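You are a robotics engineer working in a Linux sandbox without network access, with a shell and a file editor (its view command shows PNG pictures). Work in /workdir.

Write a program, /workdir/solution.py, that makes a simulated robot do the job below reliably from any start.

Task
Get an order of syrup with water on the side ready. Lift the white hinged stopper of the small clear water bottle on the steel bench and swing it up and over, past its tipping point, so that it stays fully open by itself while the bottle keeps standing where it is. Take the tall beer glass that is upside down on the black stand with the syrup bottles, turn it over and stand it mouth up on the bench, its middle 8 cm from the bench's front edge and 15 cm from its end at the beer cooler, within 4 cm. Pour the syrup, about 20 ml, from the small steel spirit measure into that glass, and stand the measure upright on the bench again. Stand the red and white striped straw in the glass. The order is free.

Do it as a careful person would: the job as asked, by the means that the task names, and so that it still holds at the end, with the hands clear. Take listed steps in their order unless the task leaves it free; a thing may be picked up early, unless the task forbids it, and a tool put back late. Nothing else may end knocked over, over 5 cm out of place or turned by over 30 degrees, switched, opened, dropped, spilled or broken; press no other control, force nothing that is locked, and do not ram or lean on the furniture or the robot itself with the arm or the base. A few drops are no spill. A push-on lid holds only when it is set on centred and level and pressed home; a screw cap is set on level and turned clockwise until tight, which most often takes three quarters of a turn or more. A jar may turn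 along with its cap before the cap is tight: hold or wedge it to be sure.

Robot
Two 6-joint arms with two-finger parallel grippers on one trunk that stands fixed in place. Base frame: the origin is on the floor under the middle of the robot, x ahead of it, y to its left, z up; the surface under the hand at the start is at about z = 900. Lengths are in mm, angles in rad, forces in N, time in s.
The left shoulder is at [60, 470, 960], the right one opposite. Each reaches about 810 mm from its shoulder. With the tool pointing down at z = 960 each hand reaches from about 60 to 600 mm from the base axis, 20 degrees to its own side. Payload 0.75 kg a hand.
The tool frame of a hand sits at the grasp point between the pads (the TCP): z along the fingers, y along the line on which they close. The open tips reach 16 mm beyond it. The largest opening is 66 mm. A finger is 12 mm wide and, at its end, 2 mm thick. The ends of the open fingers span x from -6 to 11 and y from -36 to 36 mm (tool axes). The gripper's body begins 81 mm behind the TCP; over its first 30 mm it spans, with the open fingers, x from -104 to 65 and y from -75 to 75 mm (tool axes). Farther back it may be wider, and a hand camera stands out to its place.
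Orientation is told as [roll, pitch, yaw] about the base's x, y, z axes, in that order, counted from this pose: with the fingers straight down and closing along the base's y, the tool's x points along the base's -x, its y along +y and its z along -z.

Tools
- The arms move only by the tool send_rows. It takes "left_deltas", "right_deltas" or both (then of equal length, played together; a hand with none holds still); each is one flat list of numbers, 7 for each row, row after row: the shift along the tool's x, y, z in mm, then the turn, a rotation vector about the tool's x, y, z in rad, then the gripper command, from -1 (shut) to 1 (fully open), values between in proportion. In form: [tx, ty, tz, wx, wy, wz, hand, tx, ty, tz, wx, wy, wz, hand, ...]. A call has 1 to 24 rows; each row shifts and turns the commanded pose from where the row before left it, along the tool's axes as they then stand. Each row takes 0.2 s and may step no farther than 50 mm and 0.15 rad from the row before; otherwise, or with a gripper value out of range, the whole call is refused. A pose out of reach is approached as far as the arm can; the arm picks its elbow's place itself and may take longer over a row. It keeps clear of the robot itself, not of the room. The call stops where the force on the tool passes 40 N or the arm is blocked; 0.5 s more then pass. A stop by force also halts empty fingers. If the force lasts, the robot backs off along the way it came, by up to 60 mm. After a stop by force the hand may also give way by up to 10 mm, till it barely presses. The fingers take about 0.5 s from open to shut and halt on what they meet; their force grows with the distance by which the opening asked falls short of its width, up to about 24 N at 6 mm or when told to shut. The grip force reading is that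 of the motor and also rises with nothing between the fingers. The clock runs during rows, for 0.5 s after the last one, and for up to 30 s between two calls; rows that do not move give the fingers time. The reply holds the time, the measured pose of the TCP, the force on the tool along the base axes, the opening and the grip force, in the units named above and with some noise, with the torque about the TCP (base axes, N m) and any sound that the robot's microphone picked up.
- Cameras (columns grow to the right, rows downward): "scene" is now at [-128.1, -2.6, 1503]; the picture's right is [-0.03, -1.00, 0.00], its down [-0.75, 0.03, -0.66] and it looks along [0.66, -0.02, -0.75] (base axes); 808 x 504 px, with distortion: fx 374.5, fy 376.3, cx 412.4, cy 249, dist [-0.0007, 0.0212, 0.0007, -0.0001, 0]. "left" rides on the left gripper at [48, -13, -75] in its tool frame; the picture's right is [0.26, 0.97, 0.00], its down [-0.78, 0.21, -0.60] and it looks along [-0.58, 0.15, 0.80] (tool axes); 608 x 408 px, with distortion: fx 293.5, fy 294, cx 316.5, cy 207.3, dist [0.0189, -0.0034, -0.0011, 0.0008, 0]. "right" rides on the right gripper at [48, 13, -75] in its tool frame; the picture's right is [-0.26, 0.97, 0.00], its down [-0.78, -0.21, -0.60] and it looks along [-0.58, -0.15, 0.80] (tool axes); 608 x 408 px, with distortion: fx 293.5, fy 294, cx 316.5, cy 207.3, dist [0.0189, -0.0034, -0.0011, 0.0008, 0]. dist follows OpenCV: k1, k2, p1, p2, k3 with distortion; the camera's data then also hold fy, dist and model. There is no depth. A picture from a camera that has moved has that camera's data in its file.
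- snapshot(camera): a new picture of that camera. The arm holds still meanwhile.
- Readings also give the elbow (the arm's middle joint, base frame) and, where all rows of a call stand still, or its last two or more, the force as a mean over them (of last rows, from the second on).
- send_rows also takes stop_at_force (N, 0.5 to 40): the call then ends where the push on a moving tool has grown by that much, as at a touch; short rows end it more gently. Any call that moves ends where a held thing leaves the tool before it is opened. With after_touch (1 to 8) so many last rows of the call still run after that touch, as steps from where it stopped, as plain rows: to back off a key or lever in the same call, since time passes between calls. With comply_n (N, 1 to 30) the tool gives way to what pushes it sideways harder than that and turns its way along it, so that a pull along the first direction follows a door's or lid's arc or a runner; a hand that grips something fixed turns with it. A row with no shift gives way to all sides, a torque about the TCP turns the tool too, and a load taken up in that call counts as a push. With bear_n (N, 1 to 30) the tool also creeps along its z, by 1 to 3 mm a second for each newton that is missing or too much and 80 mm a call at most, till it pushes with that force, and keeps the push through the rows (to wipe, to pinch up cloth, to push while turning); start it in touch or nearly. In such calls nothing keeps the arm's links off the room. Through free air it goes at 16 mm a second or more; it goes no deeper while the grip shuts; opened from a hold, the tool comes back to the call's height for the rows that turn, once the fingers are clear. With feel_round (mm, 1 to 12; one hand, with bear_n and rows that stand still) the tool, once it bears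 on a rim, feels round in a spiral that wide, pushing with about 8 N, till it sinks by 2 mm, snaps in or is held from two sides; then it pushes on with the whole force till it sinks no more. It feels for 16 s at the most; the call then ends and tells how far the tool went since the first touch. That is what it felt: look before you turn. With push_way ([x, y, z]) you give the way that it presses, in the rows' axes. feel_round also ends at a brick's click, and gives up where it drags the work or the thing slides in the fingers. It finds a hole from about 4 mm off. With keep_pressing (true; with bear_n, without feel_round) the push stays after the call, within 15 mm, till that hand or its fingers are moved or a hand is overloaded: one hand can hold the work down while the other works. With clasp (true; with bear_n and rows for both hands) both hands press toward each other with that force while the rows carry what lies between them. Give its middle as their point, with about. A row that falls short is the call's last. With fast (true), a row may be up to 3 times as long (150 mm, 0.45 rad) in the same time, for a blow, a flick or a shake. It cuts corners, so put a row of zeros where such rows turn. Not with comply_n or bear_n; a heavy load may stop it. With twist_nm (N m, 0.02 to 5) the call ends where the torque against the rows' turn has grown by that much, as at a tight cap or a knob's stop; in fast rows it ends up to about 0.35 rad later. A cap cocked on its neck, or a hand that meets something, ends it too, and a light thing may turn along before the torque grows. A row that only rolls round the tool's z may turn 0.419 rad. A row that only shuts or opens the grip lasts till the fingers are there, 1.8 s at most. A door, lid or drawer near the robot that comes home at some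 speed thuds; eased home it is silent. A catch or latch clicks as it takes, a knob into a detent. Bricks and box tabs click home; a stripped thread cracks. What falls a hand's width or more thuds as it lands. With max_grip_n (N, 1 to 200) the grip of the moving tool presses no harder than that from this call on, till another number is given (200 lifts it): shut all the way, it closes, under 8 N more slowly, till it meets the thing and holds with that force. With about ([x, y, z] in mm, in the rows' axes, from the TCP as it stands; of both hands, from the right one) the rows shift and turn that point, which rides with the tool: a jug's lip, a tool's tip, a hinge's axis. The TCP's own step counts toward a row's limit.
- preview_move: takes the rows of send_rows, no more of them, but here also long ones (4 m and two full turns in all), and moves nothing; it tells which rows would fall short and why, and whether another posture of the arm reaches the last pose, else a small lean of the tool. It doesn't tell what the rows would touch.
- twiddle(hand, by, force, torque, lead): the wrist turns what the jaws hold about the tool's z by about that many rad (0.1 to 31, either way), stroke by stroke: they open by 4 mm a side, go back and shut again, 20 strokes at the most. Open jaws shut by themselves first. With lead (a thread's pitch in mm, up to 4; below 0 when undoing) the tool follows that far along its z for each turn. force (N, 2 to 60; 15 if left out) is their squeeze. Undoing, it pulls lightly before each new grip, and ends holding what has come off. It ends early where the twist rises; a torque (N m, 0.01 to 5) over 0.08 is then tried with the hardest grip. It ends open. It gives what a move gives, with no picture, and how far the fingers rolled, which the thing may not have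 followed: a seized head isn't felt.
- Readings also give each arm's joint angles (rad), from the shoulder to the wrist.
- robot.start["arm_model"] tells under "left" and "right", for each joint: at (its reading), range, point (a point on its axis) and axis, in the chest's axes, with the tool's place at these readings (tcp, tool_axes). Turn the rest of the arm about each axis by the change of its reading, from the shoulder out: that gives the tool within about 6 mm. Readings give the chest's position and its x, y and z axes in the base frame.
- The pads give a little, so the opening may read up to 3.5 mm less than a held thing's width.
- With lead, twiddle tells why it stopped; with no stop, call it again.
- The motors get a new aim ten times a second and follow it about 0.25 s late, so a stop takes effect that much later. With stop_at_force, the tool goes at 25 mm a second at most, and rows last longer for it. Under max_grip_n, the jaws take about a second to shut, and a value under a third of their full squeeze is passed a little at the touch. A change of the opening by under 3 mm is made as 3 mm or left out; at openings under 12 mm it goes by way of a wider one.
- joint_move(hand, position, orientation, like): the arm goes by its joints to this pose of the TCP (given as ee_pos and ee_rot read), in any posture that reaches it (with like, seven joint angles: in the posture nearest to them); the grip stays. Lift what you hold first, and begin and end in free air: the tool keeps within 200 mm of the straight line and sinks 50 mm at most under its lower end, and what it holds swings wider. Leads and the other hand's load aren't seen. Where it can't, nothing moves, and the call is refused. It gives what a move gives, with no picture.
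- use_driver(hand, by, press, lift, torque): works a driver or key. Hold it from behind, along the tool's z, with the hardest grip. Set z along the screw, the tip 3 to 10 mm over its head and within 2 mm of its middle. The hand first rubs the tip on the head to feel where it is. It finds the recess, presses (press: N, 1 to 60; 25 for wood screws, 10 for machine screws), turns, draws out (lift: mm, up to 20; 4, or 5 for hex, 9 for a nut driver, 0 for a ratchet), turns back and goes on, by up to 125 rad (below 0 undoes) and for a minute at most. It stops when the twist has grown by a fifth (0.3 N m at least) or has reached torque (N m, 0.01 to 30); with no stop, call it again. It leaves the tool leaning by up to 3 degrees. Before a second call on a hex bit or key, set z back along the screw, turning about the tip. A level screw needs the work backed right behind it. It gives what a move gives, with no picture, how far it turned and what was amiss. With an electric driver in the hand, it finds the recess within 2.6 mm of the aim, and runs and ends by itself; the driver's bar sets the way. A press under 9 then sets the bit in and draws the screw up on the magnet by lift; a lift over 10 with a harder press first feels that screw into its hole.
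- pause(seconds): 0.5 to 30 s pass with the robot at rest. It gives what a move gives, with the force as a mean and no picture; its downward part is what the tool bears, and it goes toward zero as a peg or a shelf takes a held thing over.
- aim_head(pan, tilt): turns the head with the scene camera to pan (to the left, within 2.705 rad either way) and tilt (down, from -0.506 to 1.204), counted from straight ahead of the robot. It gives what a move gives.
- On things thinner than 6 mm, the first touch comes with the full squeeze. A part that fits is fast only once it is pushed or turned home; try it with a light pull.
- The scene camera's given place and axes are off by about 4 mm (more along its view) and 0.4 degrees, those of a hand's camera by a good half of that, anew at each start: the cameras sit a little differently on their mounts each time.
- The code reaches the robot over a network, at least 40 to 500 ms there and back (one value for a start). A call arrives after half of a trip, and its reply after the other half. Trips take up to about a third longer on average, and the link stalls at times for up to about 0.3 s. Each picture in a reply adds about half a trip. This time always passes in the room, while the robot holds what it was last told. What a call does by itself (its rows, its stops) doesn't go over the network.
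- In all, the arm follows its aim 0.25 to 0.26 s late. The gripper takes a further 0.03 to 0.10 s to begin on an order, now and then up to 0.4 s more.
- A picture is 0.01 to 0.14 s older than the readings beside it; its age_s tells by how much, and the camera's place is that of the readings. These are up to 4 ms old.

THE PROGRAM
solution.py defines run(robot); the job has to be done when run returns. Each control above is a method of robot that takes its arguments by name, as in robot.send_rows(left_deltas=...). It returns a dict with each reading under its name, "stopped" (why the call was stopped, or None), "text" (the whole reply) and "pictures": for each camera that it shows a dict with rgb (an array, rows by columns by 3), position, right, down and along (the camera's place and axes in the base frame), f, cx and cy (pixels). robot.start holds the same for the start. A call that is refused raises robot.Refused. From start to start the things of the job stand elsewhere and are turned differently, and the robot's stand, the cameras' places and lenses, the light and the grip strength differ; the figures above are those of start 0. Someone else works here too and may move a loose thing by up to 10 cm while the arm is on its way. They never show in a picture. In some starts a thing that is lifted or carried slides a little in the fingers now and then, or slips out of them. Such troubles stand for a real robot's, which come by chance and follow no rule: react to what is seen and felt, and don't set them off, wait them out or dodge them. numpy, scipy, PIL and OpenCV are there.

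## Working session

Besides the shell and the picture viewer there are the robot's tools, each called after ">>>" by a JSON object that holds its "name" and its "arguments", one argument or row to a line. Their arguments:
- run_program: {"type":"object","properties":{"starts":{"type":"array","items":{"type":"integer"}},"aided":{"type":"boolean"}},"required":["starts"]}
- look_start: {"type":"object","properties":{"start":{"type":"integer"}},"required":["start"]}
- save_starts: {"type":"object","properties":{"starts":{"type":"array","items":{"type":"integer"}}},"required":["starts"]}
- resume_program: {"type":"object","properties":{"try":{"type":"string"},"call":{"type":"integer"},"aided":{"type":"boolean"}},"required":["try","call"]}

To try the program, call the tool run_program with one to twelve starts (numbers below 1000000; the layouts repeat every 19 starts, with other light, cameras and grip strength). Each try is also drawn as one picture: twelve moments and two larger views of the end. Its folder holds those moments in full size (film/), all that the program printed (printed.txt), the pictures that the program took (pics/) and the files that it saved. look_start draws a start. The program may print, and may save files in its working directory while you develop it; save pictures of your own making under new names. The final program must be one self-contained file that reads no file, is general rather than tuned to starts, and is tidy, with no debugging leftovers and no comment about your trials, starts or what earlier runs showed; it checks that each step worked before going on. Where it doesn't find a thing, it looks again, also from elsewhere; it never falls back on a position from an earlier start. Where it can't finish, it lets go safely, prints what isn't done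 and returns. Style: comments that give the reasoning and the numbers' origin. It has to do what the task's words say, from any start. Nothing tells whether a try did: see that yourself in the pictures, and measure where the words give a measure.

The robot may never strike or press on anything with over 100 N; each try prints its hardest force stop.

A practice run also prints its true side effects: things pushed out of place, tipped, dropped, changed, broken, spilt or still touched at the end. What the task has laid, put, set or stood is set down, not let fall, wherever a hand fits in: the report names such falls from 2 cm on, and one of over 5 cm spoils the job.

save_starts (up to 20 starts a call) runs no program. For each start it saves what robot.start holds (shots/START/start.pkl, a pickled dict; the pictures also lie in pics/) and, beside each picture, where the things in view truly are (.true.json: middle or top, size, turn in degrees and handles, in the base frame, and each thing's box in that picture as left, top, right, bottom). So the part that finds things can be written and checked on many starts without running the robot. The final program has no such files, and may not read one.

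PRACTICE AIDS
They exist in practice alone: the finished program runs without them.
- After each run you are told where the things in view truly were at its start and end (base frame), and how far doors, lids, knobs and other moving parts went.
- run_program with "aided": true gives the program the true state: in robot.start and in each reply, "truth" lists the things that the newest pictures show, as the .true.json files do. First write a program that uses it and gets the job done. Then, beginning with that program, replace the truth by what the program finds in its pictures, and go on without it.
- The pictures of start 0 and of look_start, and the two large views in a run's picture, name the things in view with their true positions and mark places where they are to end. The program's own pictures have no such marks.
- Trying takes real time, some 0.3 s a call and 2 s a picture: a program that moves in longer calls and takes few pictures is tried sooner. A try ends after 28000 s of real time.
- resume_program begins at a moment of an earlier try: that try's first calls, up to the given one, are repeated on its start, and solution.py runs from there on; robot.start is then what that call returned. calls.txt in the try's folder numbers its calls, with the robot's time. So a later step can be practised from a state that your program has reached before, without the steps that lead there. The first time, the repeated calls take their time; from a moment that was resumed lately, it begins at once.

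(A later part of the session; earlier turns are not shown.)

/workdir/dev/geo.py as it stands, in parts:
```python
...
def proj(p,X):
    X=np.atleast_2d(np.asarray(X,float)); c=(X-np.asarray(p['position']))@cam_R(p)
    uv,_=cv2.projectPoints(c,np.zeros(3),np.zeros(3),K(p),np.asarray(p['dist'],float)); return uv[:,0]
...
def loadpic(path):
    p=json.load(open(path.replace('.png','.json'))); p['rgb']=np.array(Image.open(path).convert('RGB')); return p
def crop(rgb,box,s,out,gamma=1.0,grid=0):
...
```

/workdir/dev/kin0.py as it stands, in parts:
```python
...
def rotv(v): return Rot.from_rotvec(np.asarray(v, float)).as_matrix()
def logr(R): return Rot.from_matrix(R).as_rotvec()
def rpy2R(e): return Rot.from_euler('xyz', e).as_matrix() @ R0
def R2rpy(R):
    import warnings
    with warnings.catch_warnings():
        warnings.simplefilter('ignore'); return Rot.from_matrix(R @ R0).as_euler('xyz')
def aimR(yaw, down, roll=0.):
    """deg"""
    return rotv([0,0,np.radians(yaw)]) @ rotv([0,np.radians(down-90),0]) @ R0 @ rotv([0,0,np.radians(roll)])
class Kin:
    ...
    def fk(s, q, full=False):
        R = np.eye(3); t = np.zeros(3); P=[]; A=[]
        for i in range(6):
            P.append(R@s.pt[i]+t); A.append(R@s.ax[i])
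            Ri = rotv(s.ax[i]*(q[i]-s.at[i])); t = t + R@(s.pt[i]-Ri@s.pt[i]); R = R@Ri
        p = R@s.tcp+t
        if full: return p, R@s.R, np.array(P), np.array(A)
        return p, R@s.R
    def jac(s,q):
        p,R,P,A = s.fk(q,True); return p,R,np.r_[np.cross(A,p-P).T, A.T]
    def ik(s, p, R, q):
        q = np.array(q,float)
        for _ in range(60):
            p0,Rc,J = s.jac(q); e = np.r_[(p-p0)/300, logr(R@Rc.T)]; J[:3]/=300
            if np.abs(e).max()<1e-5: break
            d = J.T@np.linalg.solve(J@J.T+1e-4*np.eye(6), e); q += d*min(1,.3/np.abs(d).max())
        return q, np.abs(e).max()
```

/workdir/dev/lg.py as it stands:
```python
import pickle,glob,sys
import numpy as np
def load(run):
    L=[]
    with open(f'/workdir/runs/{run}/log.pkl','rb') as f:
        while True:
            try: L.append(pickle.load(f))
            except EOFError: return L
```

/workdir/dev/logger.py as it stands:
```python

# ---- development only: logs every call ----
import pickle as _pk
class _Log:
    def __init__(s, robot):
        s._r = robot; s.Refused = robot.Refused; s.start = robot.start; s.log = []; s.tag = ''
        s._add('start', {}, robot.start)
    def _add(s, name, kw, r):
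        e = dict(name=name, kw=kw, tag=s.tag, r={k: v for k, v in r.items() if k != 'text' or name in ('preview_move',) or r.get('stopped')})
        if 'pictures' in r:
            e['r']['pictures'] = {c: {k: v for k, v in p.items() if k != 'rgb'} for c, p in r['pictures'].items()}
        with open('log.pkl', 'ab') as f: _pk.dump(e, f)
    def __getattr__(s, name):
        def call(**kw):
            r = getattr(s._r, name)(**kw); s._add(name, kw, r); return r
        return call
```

```bash
cd /workdir/dev; cat > an1.py <<'E'
from kin0 import *; from lg import *
np.set_printoptions(precision=1,suppress=True,linewidth=200)
L=load(sys.argv[1]); st=L[0]['r']; k=Kin(st,'right')
p=np.array(st['right_ee_pos']);R=rpy2R(st['right_ee_rot'])
for e in L[1:]:
    r=e['r']
    if e['name']=='send_rows':
        for row in np.reshape(e['kw']['right_deltas'],(-1,7)):
            p=p+R@row[:3]; R=R@rotv(row[3:6])
    elif e['name']=='joint_move':
        p=np.array(e['kw']['position'],float); R=rpy2R(e['kw']['orientation'])
    else: continue
    q=np.array(r['right_joint angles'])[k.idx]; pf,Rf=k.fk(q); pm=np.array(r['right_ee_pos']);Rm=rpy2R(r['right_ee_rot'])
    qc,_=k.ik(p,R,q)
    _,_,J=k.jac(q); J[:3]/=1000; tau=J.T@np.r_[r['right_force'],r['right_torque']]
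    print(p,'m-c',pm-p,1000*logr(Rm@R.T),'fk',pf-pm,'dq',1000*(q-qc),'tau',tau)
E
python3 an1.py 004_start0
```

```text
[ 300.6 -370.  1158.9] m-c [-2.9 -2.   0.3] [-5.  1. -1.] fk [ 0.2 -0.   0.2] dq [ 0.2 -8.   5.7 -4.7  5.3 -1.4] tau [-0.1  0.8  4.1 -0.1  2.1 -0. ]
[ 300.6 -370.  1158.9] m-c [-2.7 -1.5  0.6] [-4.  1.  1.] fk [ 0.5 -0.3 -0.4] dq [ 0.2 -6.   4.7 -4.7  5.3 -1.4] tau [-0.2  0.6  3.8 -0.2  2.  -0. ]
[ 500.6 -370.6 1157.7] m-c [1.8 1.3 0.1] [  2. -15.   1.] fk [-0.1 -0.1  0.3] dq [  2.5  -9.   15.   -2.2 -20.6  -0.1] tau [0.2 2.3 4.  0.1 3.3 0. ]
[ 500.6 -370.6 1157.7] m-c [3.7 1.6 0.7] [  2.9 -23.    1. ] fk [-0.2 -0.   0.5] dq [  2.5  -2.   -1.   -2.2 -20.7  -0.1] tau [ 0.2  2.9  3.8  0.1  2.5 -0.1]
[ 500.  -370.4 1057.7] m-c [  3.8   0.8 -13.1] [-10.9  32.    1.2] fk [ 0.4 -0.2  0. ] dq [  0.8  38.3 -14.4  -3.5   8.5  -0.8] tau [-0.2 -0.8 -6.1 -0.  -4.7  0. ]
[ 500.  -370.4 1057.7] m-c [  3.4   0.6 -13.5] [-10.9  31.    2.2] fk [ 0.4 -0.1 -0.1] dq [ 0.8 36.3 -9.4 -3.5  5.5 -0.8] tau [ 0.1 -0.7 -5.7  0.  -4.3 -0. ]
[ 500.6 -370.6 1157.7] m-c [ 5.4  0.6 -1.1] [  2.9 -23.   -2. ] fk [0.4 0.1 0.1] dq [ -0.5   4.   -3.   -2.2 -24.7  -0.1] tau [-0.   3.8  4.   0.   1.8 -0. ]
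[ 500.6 -370.6 1157.7] m-c [6.8 1.2 1.1] [  4.8 -36.   -2.9] fk [-0.1 -0.3  0.2] dq [ -0.5   7.  -17.9  -2.2 -24.7  -0.1] tau [-0.8  3.3  3.5 -0.2  1.6 -0. ]
[ 300.6 -370.  1158.9] m-c [ 5.2  1.7 -4.4] [-11.   12.    1.1] fk [ 0.2 -0.2  0.1] dq [ 2.2 23.  -6.3 -6.7 -1.7 -0.4] tau [-0.1 -0.1 -4.  -0.  -2.1 -0.1]
[ 300.6 -370.  1158.9] m-c [ 4.5  2.3 -4.7] [-11.   12.    1.1] fk [-0.  -0.3 -0.4] dq [ 5.2 22.  -2.3 -6.7 -1.7  1.6] tau [-0.1  0.6 -2.8 -0.  -2.  -0.1]
[ 300.3 -470.  1158.7] m-c [ 4.1  0.9 -2.4] [-2.  6.  1.] fk [ 0.5 -0.2  0.1] dq [ 4.6 15.7 -5.2 -2.1 -4.7  3.7] tau [ 0.2  0.3 -3.8  0.2 -2.8  0. ]
[ 300.3 -470.  1158.7] m-c [ 4.   0.  -2.4] [-2.  8.  1.] fk [-0.  -0.  -0.5] dq [ 1.6 15.7 -3.2 -2.1 -2.7  0.7] tau [ 0.4  0.3 -3.2  0.3 -2.5  0.1]
[ 300.6 -370.  1158.9] m-c [-2.9 -1.9  0.1] [-6.  0.  1.] fk [0.3 0.1 0.3] dq [  2.2 -10.    7.7  -6.7   1.3  -1.4] tau [-0.1  0.9  4.3  0.   2.4 -0.1]
[ 500.6 -370.6 1157.7] m-c [ 3.7  2.6 -1.6] [ -0. -15.   1.] fk [ 0.2 -0.3 -0.4] dq [  4.5  -0.    8.   -4.2 -22.6   1.9] tau [0.6 3.6 4.4 0.3 2.6 0. ]
[ 500.  -370.4 1057.7] m-c [  4.3   1.8 -13.1] [-10.9  32.    3.2] fk [ 0.2  0.3 -0. ] dq [  3.8  42.3 -20.4  -3.5  12.5  -0.8] tau [-0.3 -0.9 -6.  -0.1 -4.5  0. ]
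[ 500.6 -370.6 1157.7] m-c [ 3.2  1.3 -2.3] [ -0. -11.  -1.] fk [ 0.2 -0.1  0.5] dq [  2.5  -3.   13.   -4.2 -22.6   1.9] tau [ 0.1  2.8  4.   0.1  2.9 -0. ]
[ 300.6 -370.  1158.9] m-c [ 5.3  1.1 -3.4] [-11.   10.    1.1] fk [-0.1 -0.3 -0. ] dq [ 0.2 22.  -8.3 -6.7  0.3 -1.4] tau [-0.4 -0.  -4.1 -0.3 -2.4  0. ]
[ 300.3 -470.  1158.7] m-c [ 5.2  1.5 -2.4] [-2.  6.  0.] fk [ 0.  -0.3  0.1] dq [ 6.6 17.7 -7.2 -2.1 -4.7  5.7] tau [-0.   0.2 -3.7  0.  -2.7  0. ]
[ 300.6 -370.  1158.9] m-c [-3.4 -1.7  0.8] [-6. -3.  1.] fk [ 0.2 -0.1 -0.1] dq [  3.2 -11.    7.7  -6.7   3.3  -0.4] tau [-0.1  0.6  4.2 -0.   2.3 -0.1]
[ 500.6 -370.6 1157.7] m-c [-0.6  0.8 -1.4] [-4. -3.  1.] fk [ 0.3 -0.4  0.2] dq [  2.5 -16.   34.   -4.2 -19.6  -0.1] tau [ 0.5  3.3  4.4  0.2  3.3 -0. ]
[ 500.  -370.4 1057.7] m-c [  3.5   0.6 -13.6] [-12.9  31.    1.3] fk [ 0.2 -0.   0.5] dq [  1.8  36.3 -11.4  -5.5   7.5  -0.8] tau [ 0.2 -1.1 -6.1  0.1 -4.5  0. ]
[ 500.6 -370.6 1157.7] m-c [ 5.1  1.3 -0.9] [  0.9 -22.    0. ] fk [ 0.1 -0.1  0.3] dq [  1.5   2.   -1.   -4.2 -24.7  -0.1] tau [ 0.1  3.4  3.9  0.1  2.  -0. ]
[ 300.6 -370.  1158.9] m-c [ 5.2  1.3 -3.5] [-11.   10.    2.1] fk [ 0.  -0.5  0.1] dq [ 0.2 22.  -8.3 -6.7  0.3 -1.4] tau [-0.1  0.  -4.1 -0.1 -2.5 -0. ]
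[ 300.3 -470.  1158.7] m-c [ 5.   1.7 -2.9] [-2.  6.  0.] fk [ 0.2 -0.  -0.5] dq [ 8.6 17.7 -3.2 -2.1 -6.7  7.7] tau [ 0.1  0.2 -3.9  0.1 -2.8  0.1]
[ 350. -300. 1150.] m-c [ 3.3  1.1 -8.8] [-16.6  27.4  -2.4] fk [ 0.4 -0.3  0.1] dq [-3.  25.4 -2.9 -0.9 10.   0.5] tau [-0.3 -0.5 -5.1 -0.2 -2.7  0. ]
[ 350. -300. 1150.] m-c [ 3.3  1.3 -8.9] [-17.8  26.7  -3.8] fk [0.  0.1 0.2] dq [-1.  25.4 -2.9 -0.9 10.   0.5] tau [-0.6 -0.4 -4.2 -0.3 -2.3 -0. ]
[ 350. -300. 1150.] m-c [ 3.1  1.3 -9.1] [-17.8  26.7  -1.8] fk [ 0.3  0.2 -0.2] dq [-1.  25.4 -0.9 -0.9  8.   0.5] tau [-0.5 -0.1 -3.7 -0.3 -2.1 -0. ]
[ 350. -300. 1150.] m-c [ 2.   1.6 -9.4] [-14.8  23.6   5.5] fk [ 0.2  0.  -0.1] dq [ -2.8  19.9   5.3   7.4   2.8 -10. ] tau [-0.4  0.7 -2.  -0.1 -1.3  0.1]
[ 350. -300. 1150.] m-c [ 1.9  1.1 -9.2] [-11.3  22.3  -9.3] fk [-0.1  0.1 -0.9] dq [ 4.  18.4  8.1 -7.9  3.  16.5] tau [-0.3  1.  -0.5 -0.1 -0.7  0.1]
[ 350. -300. 1150.] m-c [ 1.8  1.1 -9.1] [-19.4  17.9   1.6] fk [-0.   0.1 -1. ] dq [ 4.  18.4  8.1 -7.9  3.   3.5] tau [ 0.1  0.1 -2.  -0.  -1.2 -0. ]
[ 350. -300. 1150.] m-c [ 1.9  1.2 -9. ] [-16.4  17.2  -0.1] fk [-0.2 -0.  -0.2] dq [ 4.  16.4  8.1 -8.   1.   3.5] tau [ 0.2  0.1 -2.6  0.  -1.4 -0. ]
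[ 350. -300. 1150.] m-c [ 1.1  1.3 -9.5] [-18.1  20.7   2.1] fk [ 0.2 -0.   0.1] dq [ 4.  16.4  8.1 -6.   3.   3.5] tau [-0.1  1.1  0.9 -0.1 -0.1 -0.1]
[ 350. -300. 1150.] m-c [ 1.3  1.1 -9.3] [-19.7  19.5   4.1] fk [ 0.1  0.  -0.2] dq [ 2.  16.4  8.1 -3.   3.  -4.5] tau [ 0.7  0.8 -0.2  0.2 -0.2 -0.1]
[ 350. -300. 1150.] m-c [ 1.7  1.3 -8.6] [-17.9  17.8   4.9] fk [-0.  -0.  -0.6] dq [ 2.  16.4  8.1 -3.   1.  -3.5] tau [ 0.1  0.2 -1.6 -0.1 -0.8 -0.1]
[ 350. -300. 1150.] m-c [ 1.3  1.3 -8.9] [-18.4  19.3   5.1] fk [-0.   0.1 -0.6] dq [ 2.  16.4  8.1 -1.   3.  -5.5] tau [ 0.2  1.6  1.5 -0.   0.  -0.1]
[ 350. -300. 1150.] m-c [ 1.1  1.  -9. ] [-10.7  15.1   4.6] fk [-0.1  0.3 -0.1] dq [ 0.  11.1 14.3  3.4 -6.8 -6.1] tau [ 0.5  1.4  2.3  0.2  0.6 -0. ]
[ 350. -300. 1150.] m-c [-0.7 -0.2 -8.4] [-12.9  17.5   3.8] fk [ 0.3  0.1 -0.3] dq [-1.   5.8 15.5  2.9 -0.6 -5.8] tau [0.4 1.9 4.2 0.2 1.7 0. ]
[ 350. -300. 1150.] m-c [-1.2 -0.6 -6. ] [-8.8  9.4  1.4] fk [0.4 0.2 0.6] dq [-0.   0.5 12.8  0.5 -2.4 -3.6] tau [-0.4  1.4  4.6 -0.1  2.1  0. ]
[ 350. -300. 1150.] m-c [-1.8 -1.  -5.2] [-9.2  9.3  2.3] fk [-0.1 -0.2 -0.3] dq [ 0.9 -1.9 13.  -1.8  3.9 -1.5] tau [-0.   1.2  4.8 -0.   2.3 -0.1]
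[ 350. -300. 1150.] m-c [-2.2  0.  -4.3] [-2.5 13.4  1.7] fk [-0.   0.3 -0.1] dq [ 1.9 -1.3 10.2  4.9  3.1  0.6] tau [ 0.5  1.4  4.9  0.2  2.3 -0. ]
[ 350. -300. 1150.] m-c [-1.7 -0.7 -5.4] [-4.4 11.4  0.6] fk [0.2 0.  0.2] dq [-2.2 -1.8 13.5  5.7 -0.6 -4.4] tau [ 0.4  1.3  4.6  0.2  2.1 -0. ]
[ 350. -300. 1150.] m-c [-1.2 -1.4 -5. ] [-6.3  8.4 -1.1] fk [-0.  -0.2 -0.3] dq [-2.  -2.5 14.2 -0.5 -0.2 -1.6] tau [-0.6  0.3  2.  -0.2  1.4 -0. ]
[ 350. -300. 1150.] m-c [-1.7 -1.4 -5.2] [-2.4 12.4 -1.4] fk [ 0.2 -0.1  0.5] dq [-4.8 -3.2 13.   7.2  0.8 -1.6] tau [-0.2  1.2  4.4  0.1  2.   0. ]
[ 350. -300. 1150.] m-c [-1.9 -1.1 -4.4] [-5.3  7.8  3.5] fk [ 0.4 -0.2  0. ] dq [-2.6 -4.1 13.7  3.8 -1.5 -5.6] tau [-0.8  0.4  2.5 -0.2  1.7  0. ]
[ 350. -300. 1150.] m-c [-1.9 -0.9 -4.6] [-1.6 10.5  0.6] fk [ 0.   0.1 -0.3] dq [-3.4 -3.1 13.5  9.3 -0.  -6.4] tau [-0.7  1.5  4.8 -0.1  2.2  0. ]
[ 350. -300. 1150.] m-c [-1.5 -1.5 -4.6] [-5.2 13.3  0.6] fk [-0.   0.3 -0.1] dq [-4.1 -1.1 10.3  7.6  4.1 -5.1] tau [-0.7  1.2  4.7  0.   2.3  0.1]
[ 350. -300. 1150.] m-c [-1.  -1.6 -3.7] [-5.9  7.5 -2.1] fk [0.2 0.  0.5] dq [-1.8 -2.3  9.1 -1.2  1.   0.3] tau [-0.9  0.1  2.1 -0.2  1.4  0. ]
```

```bash
cd /workdir
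cat > dev/mot0.py <<'E'

class Arm:
    def __init__(s, robot, side):
        s.robot=robot; s.side=side; s.kin=Kin(robot.start,side); s.take(robot.start); s.cp=s.p.copy(); s.cR=s.R.copy(); s.grip=1.
    def take(s,r):
        s.r=r; s.p=np.array(r[s.side+'_ee_pos'],float); s.R=rpy2R(r[s.side+'_ee_rot']); s.q=np.array(r[s.side+'_joint angles'])[s.kin.idx]
        s.gap=r[s.side+'_finger_gap']; s.f=np.array(r[s.side+'_force'])
    def follow(s,poses,grip=None,**kw):
        if grip is not None: s.grip=grip
        for i in range(0,len(poses),24):
            rows=[]
            for p,R in poses[i:i+24]:
                rows+=[float(v) for v in s.cR.T@(p-s.cp)]+[float(v) for v in logr(s.cR.T@R)]+[float(s.grip)]; s.cp,s.cR=np.array(p,float),R
            s.take(s.robot.send_rows(**{s.side+'_deltas':rows},**kw))
            if s.r['stopped']:
                print('STOP',s.r['stopped']); s.cp=s.p.copy(); s.cR=s.R.copy(); return False
        return True
    def line(s,p,R=None,step=25,turn=.12,grip=None,**kw):
        R=s.cR if R is None else R; p=np.array(p,float); w=logr(R@s.cR.T); d=p-s.cp
        n=max(1,int(np.ceil(max(np.linalg.norm(d)/step,np.linalg.norm(w)/turn))))
        return s.follow([(s.cp+d*k/n,rotv(w*k/n)@s.cR) for k in range(1,n+1)],grip,**kw)
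    def settle(s,p,R,n=3):
        for _ in range(n):
            d=np.array(p)-s.p; w=logr(R@s.R.T)
            if np.linalg.norm(d)<1.2 and np.linalg.norm(w)<.012: break
            s.line(s.cp+d,rotv(w)@s.cR)
    def go(s,p,R=None,n=2,**kw):
        R=s.cR if R is None else R
        s.line(p,R,**kw); s.settle(p,R,n)
    def jm(s,p,R,like=None):
        kw={} if like is None else dict(like=[float(v) for v in np.insert(like,2,0)])
        s.take(s.robot.joint_move(hand=s.side,position=[float(v) for v in p],orientation=[float(v) for v in R2rpy(R)],**kw)); s.cp=np.array(p,float); s.cR=R
    def set_grip(s,g,n=1,**kw): return s.follow([(s.cp,s.cR)]*n,g,**kw)
    def snap(s): return s.robot.snapshot(camera=s.side)['pictures'][s.side]
    def show(s,tag=''): print(tag,s.side,np.round(s.p,1),'q',np.round(s.q,2),'f',s.f,'gap',s.gap)
E
cat > dev/e2.py <<'E'
def run(robot):
    robot=_Log(robot); L=Arm(robot,'left'); Rr=Arm(robot,'right')
    L.go([250,300,1160]); L.go([260,80,1150],aimR(-60,90)); L.show()
    Rr.go([260,-120,1200],aimR(70,60)); Rr.show()
    robot.aim_head(pan=0.1,tilt=0.7)
    for yaw in (-90,-45,0):
        L.go([260,110,1130],aimR(yaw,90)); L.show(); Rr.snap(); robot.snapshot(camera='scene')
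    L.set_grip(-0.5); Rr.snap(); L.snap(); L.set_grip(1)
    for yaw in (45,90):
        L.go([260,110,1130],aimR(yaw,90)); L.show(); Rr.snap(); robot.snapshot(camera='scene')
E
cat dev/kin0.py dev/logger.py dev/mot0.py dev/e2.py > solution.py
```

```text
(no output)
```

>>> {"name": "run_program", "arguments": {
  "starts": [3],
  "aided": true
}}

```text
start 3: the program ran to its end; ended at 41 s after 37 calls; force stops 0; side effects: none; picture: runs/005_start3/film.png
truly, at the start (base frame, mm): swing stopper middle [498.0, 30.0, 1143.0], turned to 0.0 degrees (shut 0.0, open 125.0); tall beer glass middle [588.0, 501.0, 979.0], turned 75.0 degrees; steel work bench top [670.0, -410.0, 900.0], turned -90.0 degrees; spirit measure middle [535.0, 261.0, 944.0], turned -91.0 degrees; paper straw middle [431.0, -44.0, 903.0], turned -7.0 degrees; black steel stand middle [784.0, 670.0, 450.0], turned -90.0 degrees; water flow lever middle [485.0, 613.0, 1274.0], turned to 80.0 degrees (shut 0.0, open 90.0); faceted tumbler middle [446.0, 651.0, 1021.0], turned -80.0 degrees; paper towel middle [469.0, 688.0, 971.0], its own corners [[396.0, 825.0, 973.0], [396.0, 569.0, 947.0], [542.0, 562.0, 950.0], [542.0, 825.0, 974.0]], 96% lying open; drip tray grid middle [469.0, 701.0, 970.0], turned -90.0 degrees; syrup bottle cap middle [666.0, 481.0, 1206.0], turned -48.0 degrees; peach syrup bottle middle [666.0, 481.0, 1058.0], turned -48.0 degrees; bar spoon middle [585.0, -310.0, 904.0], turned -90.0 degrees; braided beer hose middle [452.0, 562.0, 768.0]; card reader cancel key middle [605.0, 256.0, 925.0], slid to -0.0 (shut 0.0, open 2.0); card reader seven key middle [621.0, 258.0, 928.0], slid to -0.0 (shut 0.0, open 2.0)
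truly, at the end (base frame, mm): swing stopper middle [498.0, 30.0, 1143.0], turned to 0.0 degrees (shut 0.0, open 125.0); tall beer glass middle [588.0, 501.0, 979.0], turned 75.0 degrees; spirit measure middle [535.0, 261.0, 944.0], turned -91.0 degrees; paper straw middle [431.0, -44.0, 903.0], turned -7.0 degrees; black steel stand middle [784.0, 670.0, 450.0], turned -90.0 degrees; small water bottle middle [500.0, 30.0, 1023.0], turned -90.0 degrees; card reader enter key middle [609.0, 223.0, 925.0], slid to -0.0 (shut 0.0, open 2.0); faceted tumbler middle [640.0, 120.0, 949.0], turned -90.0 degrees; card reader zero key middle [607.0, 240.0, 925.0], slid to -0.0 (shut 0.0, open 2.0); card reader cancel key middle [605.0, 256.0, 925.0], slid to -0.0 (shut 0.0, open 2.0); card reader nine key middle [626.0, 226.0, 928.0], slid to -0.0 (shut 0.0, open 2.0); card reader eight key middle [623.0, 242.0, 928.0], slid to -0.0 (shut 0.0, open 2.0); faceted tumbler middle [648.0, 20.0, 949.0], turned -70.0 degrees; card reader seven key middle [621.0, 258.0, 928.0], slid to -0.0 (shut 0.0, open 2.0)
truly, parts that move: swing stopper turns from 0 (shut) to 125 (open) degrees: 0 at the start, 0 to 0 on the way, 0 at the end; water flow lever turns from 0 (shut) to 90 (open) degrees: 80 at the start, 80 to 80 on the way, 80 at the end; card reader cancel key slides from 0 (shut) to 2 (open) mm: -0 at the start, -0 to -0 on the way, -0 at the end; card reader seven key slides from 0 (shut) to 2 (open) mm: -0 at the start, -0 to -0 on the way, -0 at the end; card reader zero key slides from 0 (shut) to 2 (open) mm: -0 at the start, -0 to -0 on the way, -0 at the end; card reader enter key slides from 0 (shut) to 2 (open) mm: -0 at the start, -0 to -0 on the way, -0 at the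 end; card reader eight key slides from 0 (shut) to 2 (open) mm: -0 at the start, -0 to -0 on the way, -0 at the end; card reader nine key slides from 0 (shut) to 2 (open) mm: -0 at the start, -0 to -0 on the way, -0 at the end
 left [ 260.7   79.2 1149.7] q [ 1.1   0.41  0.69 -0.01  2.05  0.05] f [ -9.   20.9 -16.4] gap 66.0
 right [ 260.  -118.3 1201. ] q [ 1.   -0.11  1.31  0.11  1.43 -0.22] f [-7.6 -7.3 -9.3] gap 66.0
 left [ 261.   110.7 1131.1] q [ 1.06  0.23  1.03  0.    1.88 -0.51] f [ 10.7 -17.2  10.4] gap 66.0
 left [ 259.4  110.  1128.8] q [1.06 0.23 1.03 0.   1.88 0.28] f [ -9.1  15.2 -13.5] gap 66.0
 left [ 260.2  109.7 1129. ] q [ 1.07  0.23  1.03 -0.01  1.88  1.07] f [-5.4 10.  -7.3] gap 66.0
 left [ 259.9  109.4 1128.2] q [1.06 0.23 1.03 0.   1.88 1.85] f [ -7.3  10.7 -10.8] gap 66.0
 left [ 259.9  108.3 1128.2] q [ 1.07  0.24  1.03 -0.    1.88  2.63] f [-0.2 -1.  -0.2] gap 66.0
```

```bash
cd /workdir; cat > dev/mont.py <<'E'
import sys,glob,os
from PIL import Image, ImageDraw
import numpy as np
def mont(files,out,cols=3,w=608,gamma=0.7):
    ims=[]
    for f in files:
        im=Image.open(f).convert('RGB'); im=im.resize((w,int(im.size[1]*w/im.size[0])),Image.LANCZOS)
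        im=Image.fromarray((255*(np.array(im)/255.)**gamma).astype(np.uint8)); ImageDraw.Draw(im).text((4,4),os.path.basename(f),fill=(255,255,0)); ims.append(im)
    h=max(i.size[1] for i in ims); W=Image.new('RGB',(cols*w,h*((len(ims)+cols-1)//cols)))
    for n,im in enumerate(ims): W.paste(im,((n%cols)*w,(n//cols)*h))
    W.save(out)
if __name__=='__main__':
    run,pat=sys.argv[1:3]; cols=int(sys.argv[3]) if len(sys.argv)>3 else 3; w=int(sys.argv[4]) if len(sys.argv)>4 else 608
    fs=[]
    for p in pat.split(','): fs+=sorted(glob.glob(f'/workdir/runs/{run}*/pics/{p}.png'))
    print([os.path.basename(f) for f in fs]); mont(fs,'/workdir/pics/a.png',cols,w)
E
ls runs/005_start3/pics | grep png; python3 dev/mont.py 005 '0[1-9]*right' 3
```

```text
000_left.png
000_right.png
000_scene.png
016_right.png
017_scene.png
021_right.png
022_scene.png
025_right.png
026_scene.png
028_right.png
029_left.png
035_right.png
036_scene.png
040_right.png
041_scene.png
['016_right.png', '021_right.png', '025_right.png', '028_right.png', '035_right.png', '040_right.png']
```

View /workdir/pics/a.png

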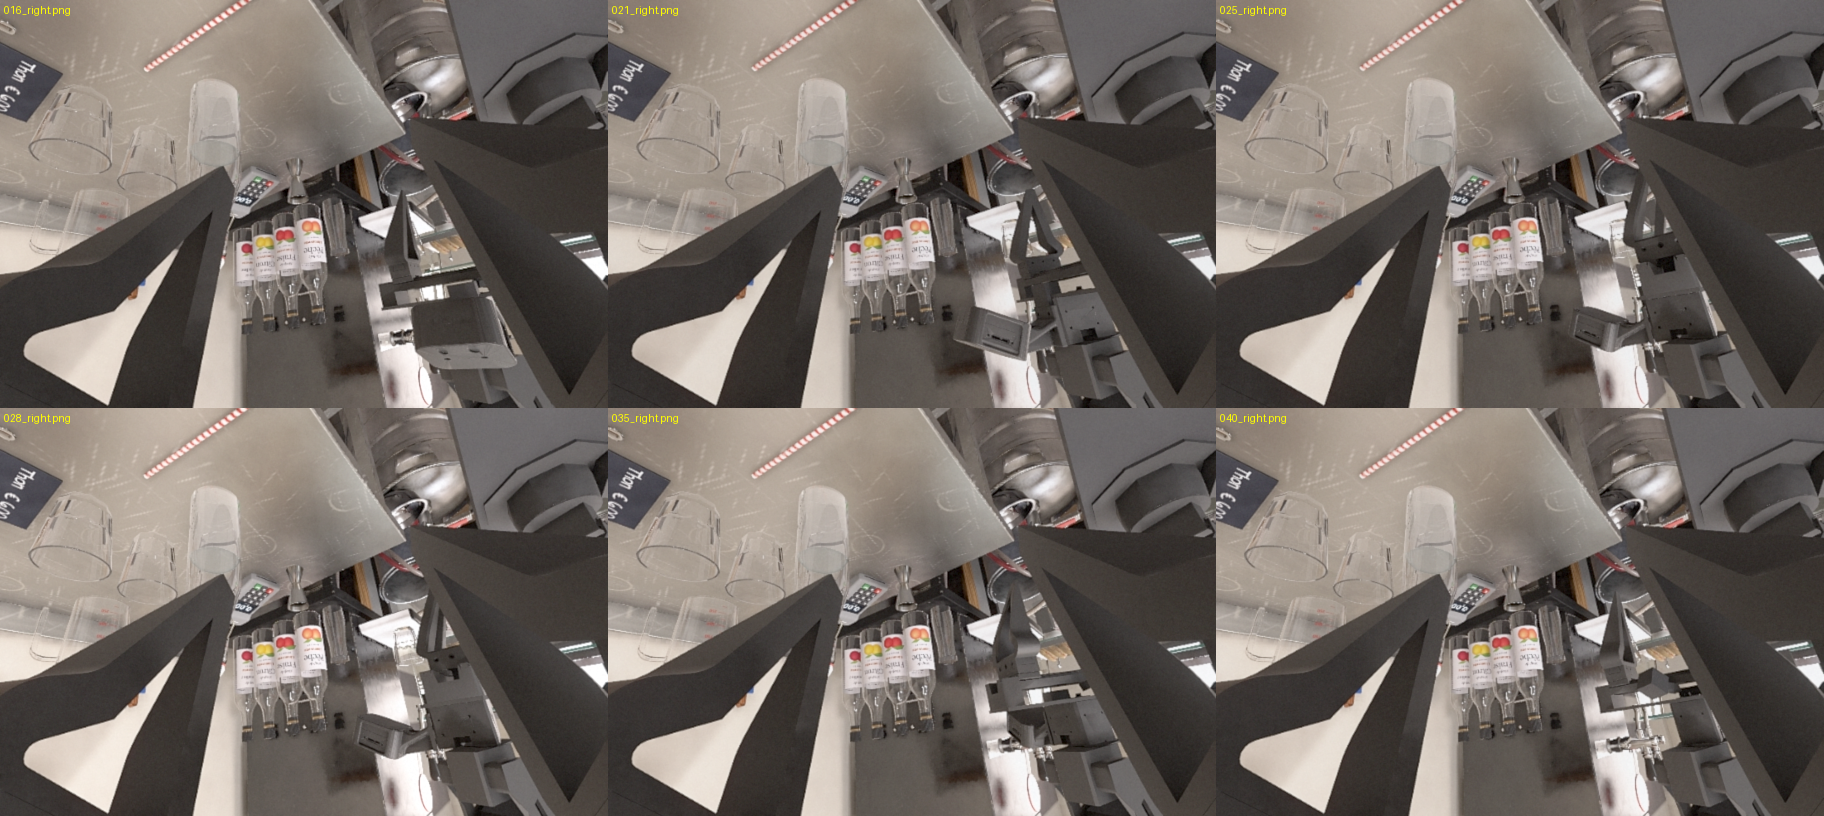

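```bash
cd /workdir; cat > dev/e2.py <<'E'
def run(robot):
    robot=_Log(robot); L=Arm(robot,'left'); Rr=Arm(robot,'right')
    L.go([250,300,1160]); L.go([300,80,1150],aimR(-60,90)); L.show()
    Rr.go([240,-120,1220],aimR(88,65)); Rr.show()
    robot.aim_head(pan=0.1,tilt=0.7)
    for yaw in (-90,0):
        L.go([300,70,1080],aimR(yaw,90)); L.show(); Rr.snap(); robot.snapshot(camera='scene')
    L.set_grip(-0.5); Rr.snap(); L.snap(); 
    L.go([300,70,1080],aimR(90,90)); L.show(); Rr.snap(); L.set_grip(1); Rr.snap()
    L.set_grip(-1); Rr.snap()
E
cat dev/kin0.py dev/logger.py dev/mot0.py dev/e2.py > solution.py
```

```text
(no output)
```

>>> {"name": "run_program", "arguments": {
  "starts": [3],
  "aided": true
}}

```text
start 3: the program ran to its end; ended at 38 s after 30 calls; force stops 0; side effects: none; picture: runs/006_start3/film.png
truly, at the start (base frame, mm): swing stopper middle [498.0, 30.0, 1143.0], turned to 0.0 degrees (shut 0.0, open 125.0); tall beer glass middle [588.0, 501.0, 979.0], turned 75.0 degrees; steel work bench top [670.0, -410.0, 900.0], turned -90.0 degrees; spirit measure middle [535.0, 261.0, 944.0], turned -91.0 degrees; paper straw middle [431.0, -44.0, 903.0], turned -7.0 degrees; black steel stand middle [784.0, 670.0, 450.0], turned -90.0 degrees; water flow lever middle [485.0, 613.0, 1274.0], turned to 80.0 degrees (shut 0.0, open 90.0); faceted tumbler middle [446.0, 651.0, 1021.0], turned -80.0 degrees; paper towel middle [469.0, 688.0, 971.0], its own corners [[396.0, 825.0, 973.0], [396.0, 569.0, 947.0], [542.0, 562.0, 950.0], [542.0, 825.0, 974.0]], 96% lying open; drip tray grid middle [469.0, 701.0, 970.0], turned -90.0 degrees; syrup bottle cap middle [666.0, 481.0, 1206.0], turned -48.0 degrees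; peach syrup bottle middle [666.0, 481.0, 1058.0], turned -48.0 degrees; bar spoon middle [585.0, -310.0, 904.0], turned -90.0 degrees; braided beer hose middle [452.0, 562.0, 768.0]; card reader cancel key middle [605.0, 256.0, 925.0], slid to -0.0 (shut 0.0, open 2.0); card reader seven key middle [621.0, 258.0, 928.0], slid to -0.0 (shut 0.0, open 2.0)
truly, at the end (base frame, mm): swing stopper middle [498.0, 30.0, 1143.0], turned to 0.0 degrees (shut 0.0, open 125.0); tall beer glass middle [588.0, 501.0, 979.0], turned 75.0 degrees; spirit measure middle [535.0, 261.0, 944.0], turned -91.0 degrees; paper straw middle [431.0, -44.0, 903.0], turned -7.0 degrees; black steel stand middle [784.0, 670.0, 450.0], turned -90.0 degrees; small water bottle middle [500.0, 30.0, 1023.0], turned -90.0 degrees; faceted tumbler middle [640.0, 120.0, 949.0], turned -90.0 degrees; faceted tumbler middle [648.0, 20.0, 949.0], turned -70.0 degrees; faceted tumbler middle [640.0, -80.0, 949.0], turned -50.0 degrees
truly, parts that move: swing stopper turns from 0 (shut) to 125 (open) degrees: 0 at the start, 0 to 0 on the way, 0 at the end; water flow lever turns from 0 (shut) to 90 (open) degrees: 80 at the start, 80 to 80 on the way, 80 at the end; card reader cancel key slides from 0 (shut) to 2 (open) mm: -0 at the start, -0 to -0 on the way, -0 at the end; card reader seven key slides from 0 (shut) to 2 (open) mm: -0 at the start, -0 to -0 on the way, -0 at the end; card reader zero key slides from 0 (shut) to 2 (open) mm: -0 at the start, -0 to -0 on the way, -0 at the end; card reader enter key slides from 0 (shut) to 2 (open) mm: -0 at the start, -0 to -0 on the way, -0 at the end; card reader eight key slides from 0 (shut) to 2 (open) mm: -0 at the start, -0 to -0 on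 the way, -0 at the end; card reader nine key slides from 0 (shut) to 2 (open) mm: -0 at the start, -0 to -0 on the way, -0 at the end
 left [ 300.2   77.7 1145.6] q [ 1.02  0.56  0.43  0.    2.16 -0.03] f [ -7.3  10.5 -11.7] gap 66.0
 right [ 240.3 -118.1 1221.4] q [ 0.98 -0.01  1.1   0.22  1.67 -0.49] f [-2.4 -1.6 -0.1] gap 66.0
 left [ 298.5   68.6 1079.9] q [ 1.03  0.41  0.93  0.    1.8  -0.55] f [  6.2 -11.1   1. ] gap 66.0
 left [ 300.5   69.1 1077.1] q [1.03 0.42 0.93 0.   1.8  1.03] f [-2.2  2.  -3.3] gap 66.0
 left [ 299.8   70.  1076.2] q [1.03 0.42 0.93 0.   1.8  2.6 ] f [-3.2  6.1 -5.2] gap 16.1
```

```bash
cd /workdir; python3 dev/mont.py 006 '0[1-9]*right' 3
```

```text
['016_right.png', '022_right.png', '025_right.png', '031_right.png', '033_right.png', '036_right.png']
```

View /workdir/pics/a.png

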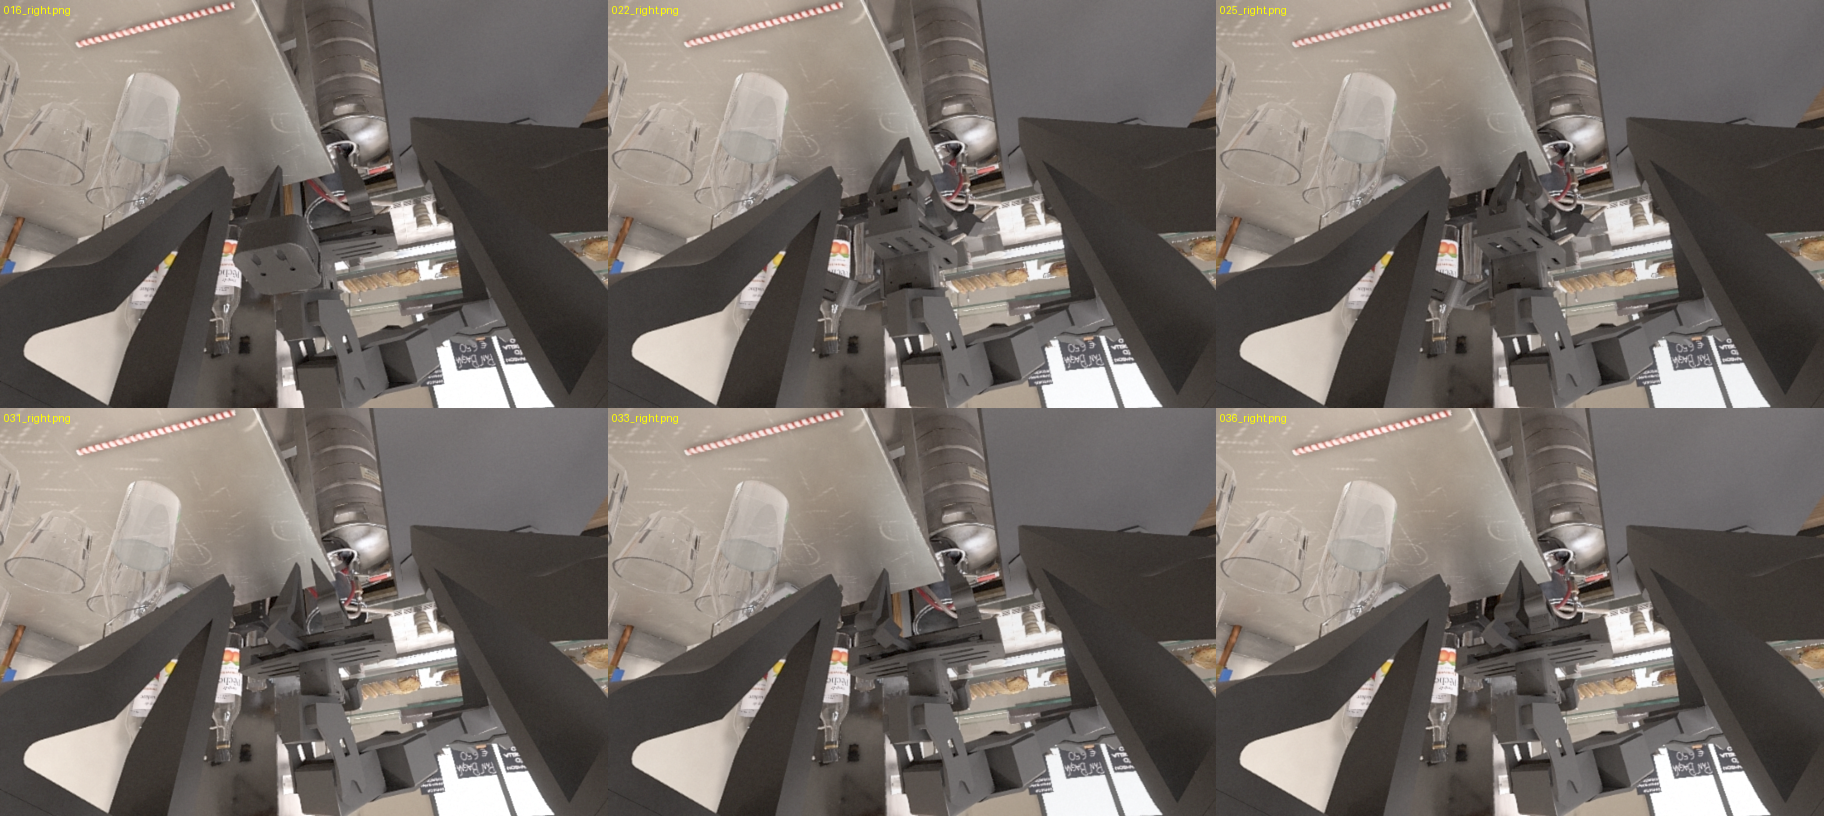

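```bash
cd /workdir/dev; cat > an2.py <<'E'
from kin0 import *; from lg import *; from geo import *
def pics_of(run):
    import glob
    L=load(run); out=[]; last=L[0]['r']; fs=sorted(glob.glob(f'/workdir/runs/{run}/pics/*.png')); fs=[f for f in fs if '/000_' not in f]; i=0
    for e in L[1:]:
        if 'time_s' in e['r']: last=e['r']
        for c in e['r'].get('pictures',{}):
            out.append((fs[i],c,last,e)); i+=1
    return out
if __name__=='__main__':
  ims=[]
  for run,name,plane in (('006_start3','022_right','y'),('006_start3','033_right','x'),('006_start3','017_scene','y'),('006_start3','023_scene','x')):
    for f,c,r,e in pics_of(run):
        if name in f:
            p=loadpic(f); P=np.array(r['left_ee_pos']); R=rpy2R(r['left_ee_rot'])
            u,v=proj(p,P+R@[0,0,-80])[0]; h=110; s=4
            x0,y0=int(u-h),int(v-h); im=crop(p['rgb'],(x0,y0,x0+2*h,y0+2*h),s,None,.55)
            for z in range(-200,21,20):
                for a in range(-120,81,20):
                    X=[a,0,z] if plane=='y' else [0,a,z]
                    uu,vv=(proj(p,P+R@X)[0]-[x0,y0]+.5)*s
                    cv2.circle(im,(int(uu),int(vv)),2,(255,0,0) if (a==0 or z==0 or z==-100) else (0,255,0),-1)
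            if c!='scene': im=im[::-1,::-1]
            ims.append(cv2.resize(im,(880,880)))
  Image.fromarray(np.vstack([np.hstack(ims[:2]),np.hstack(ims[2:4])])).save('/workdir/pics/a.png')
E
ls ../runs/006_start3/pics | grep scene.png; python3 an2.py
```

```text
000_scene.png
017_scene.png
023_scene.png
```

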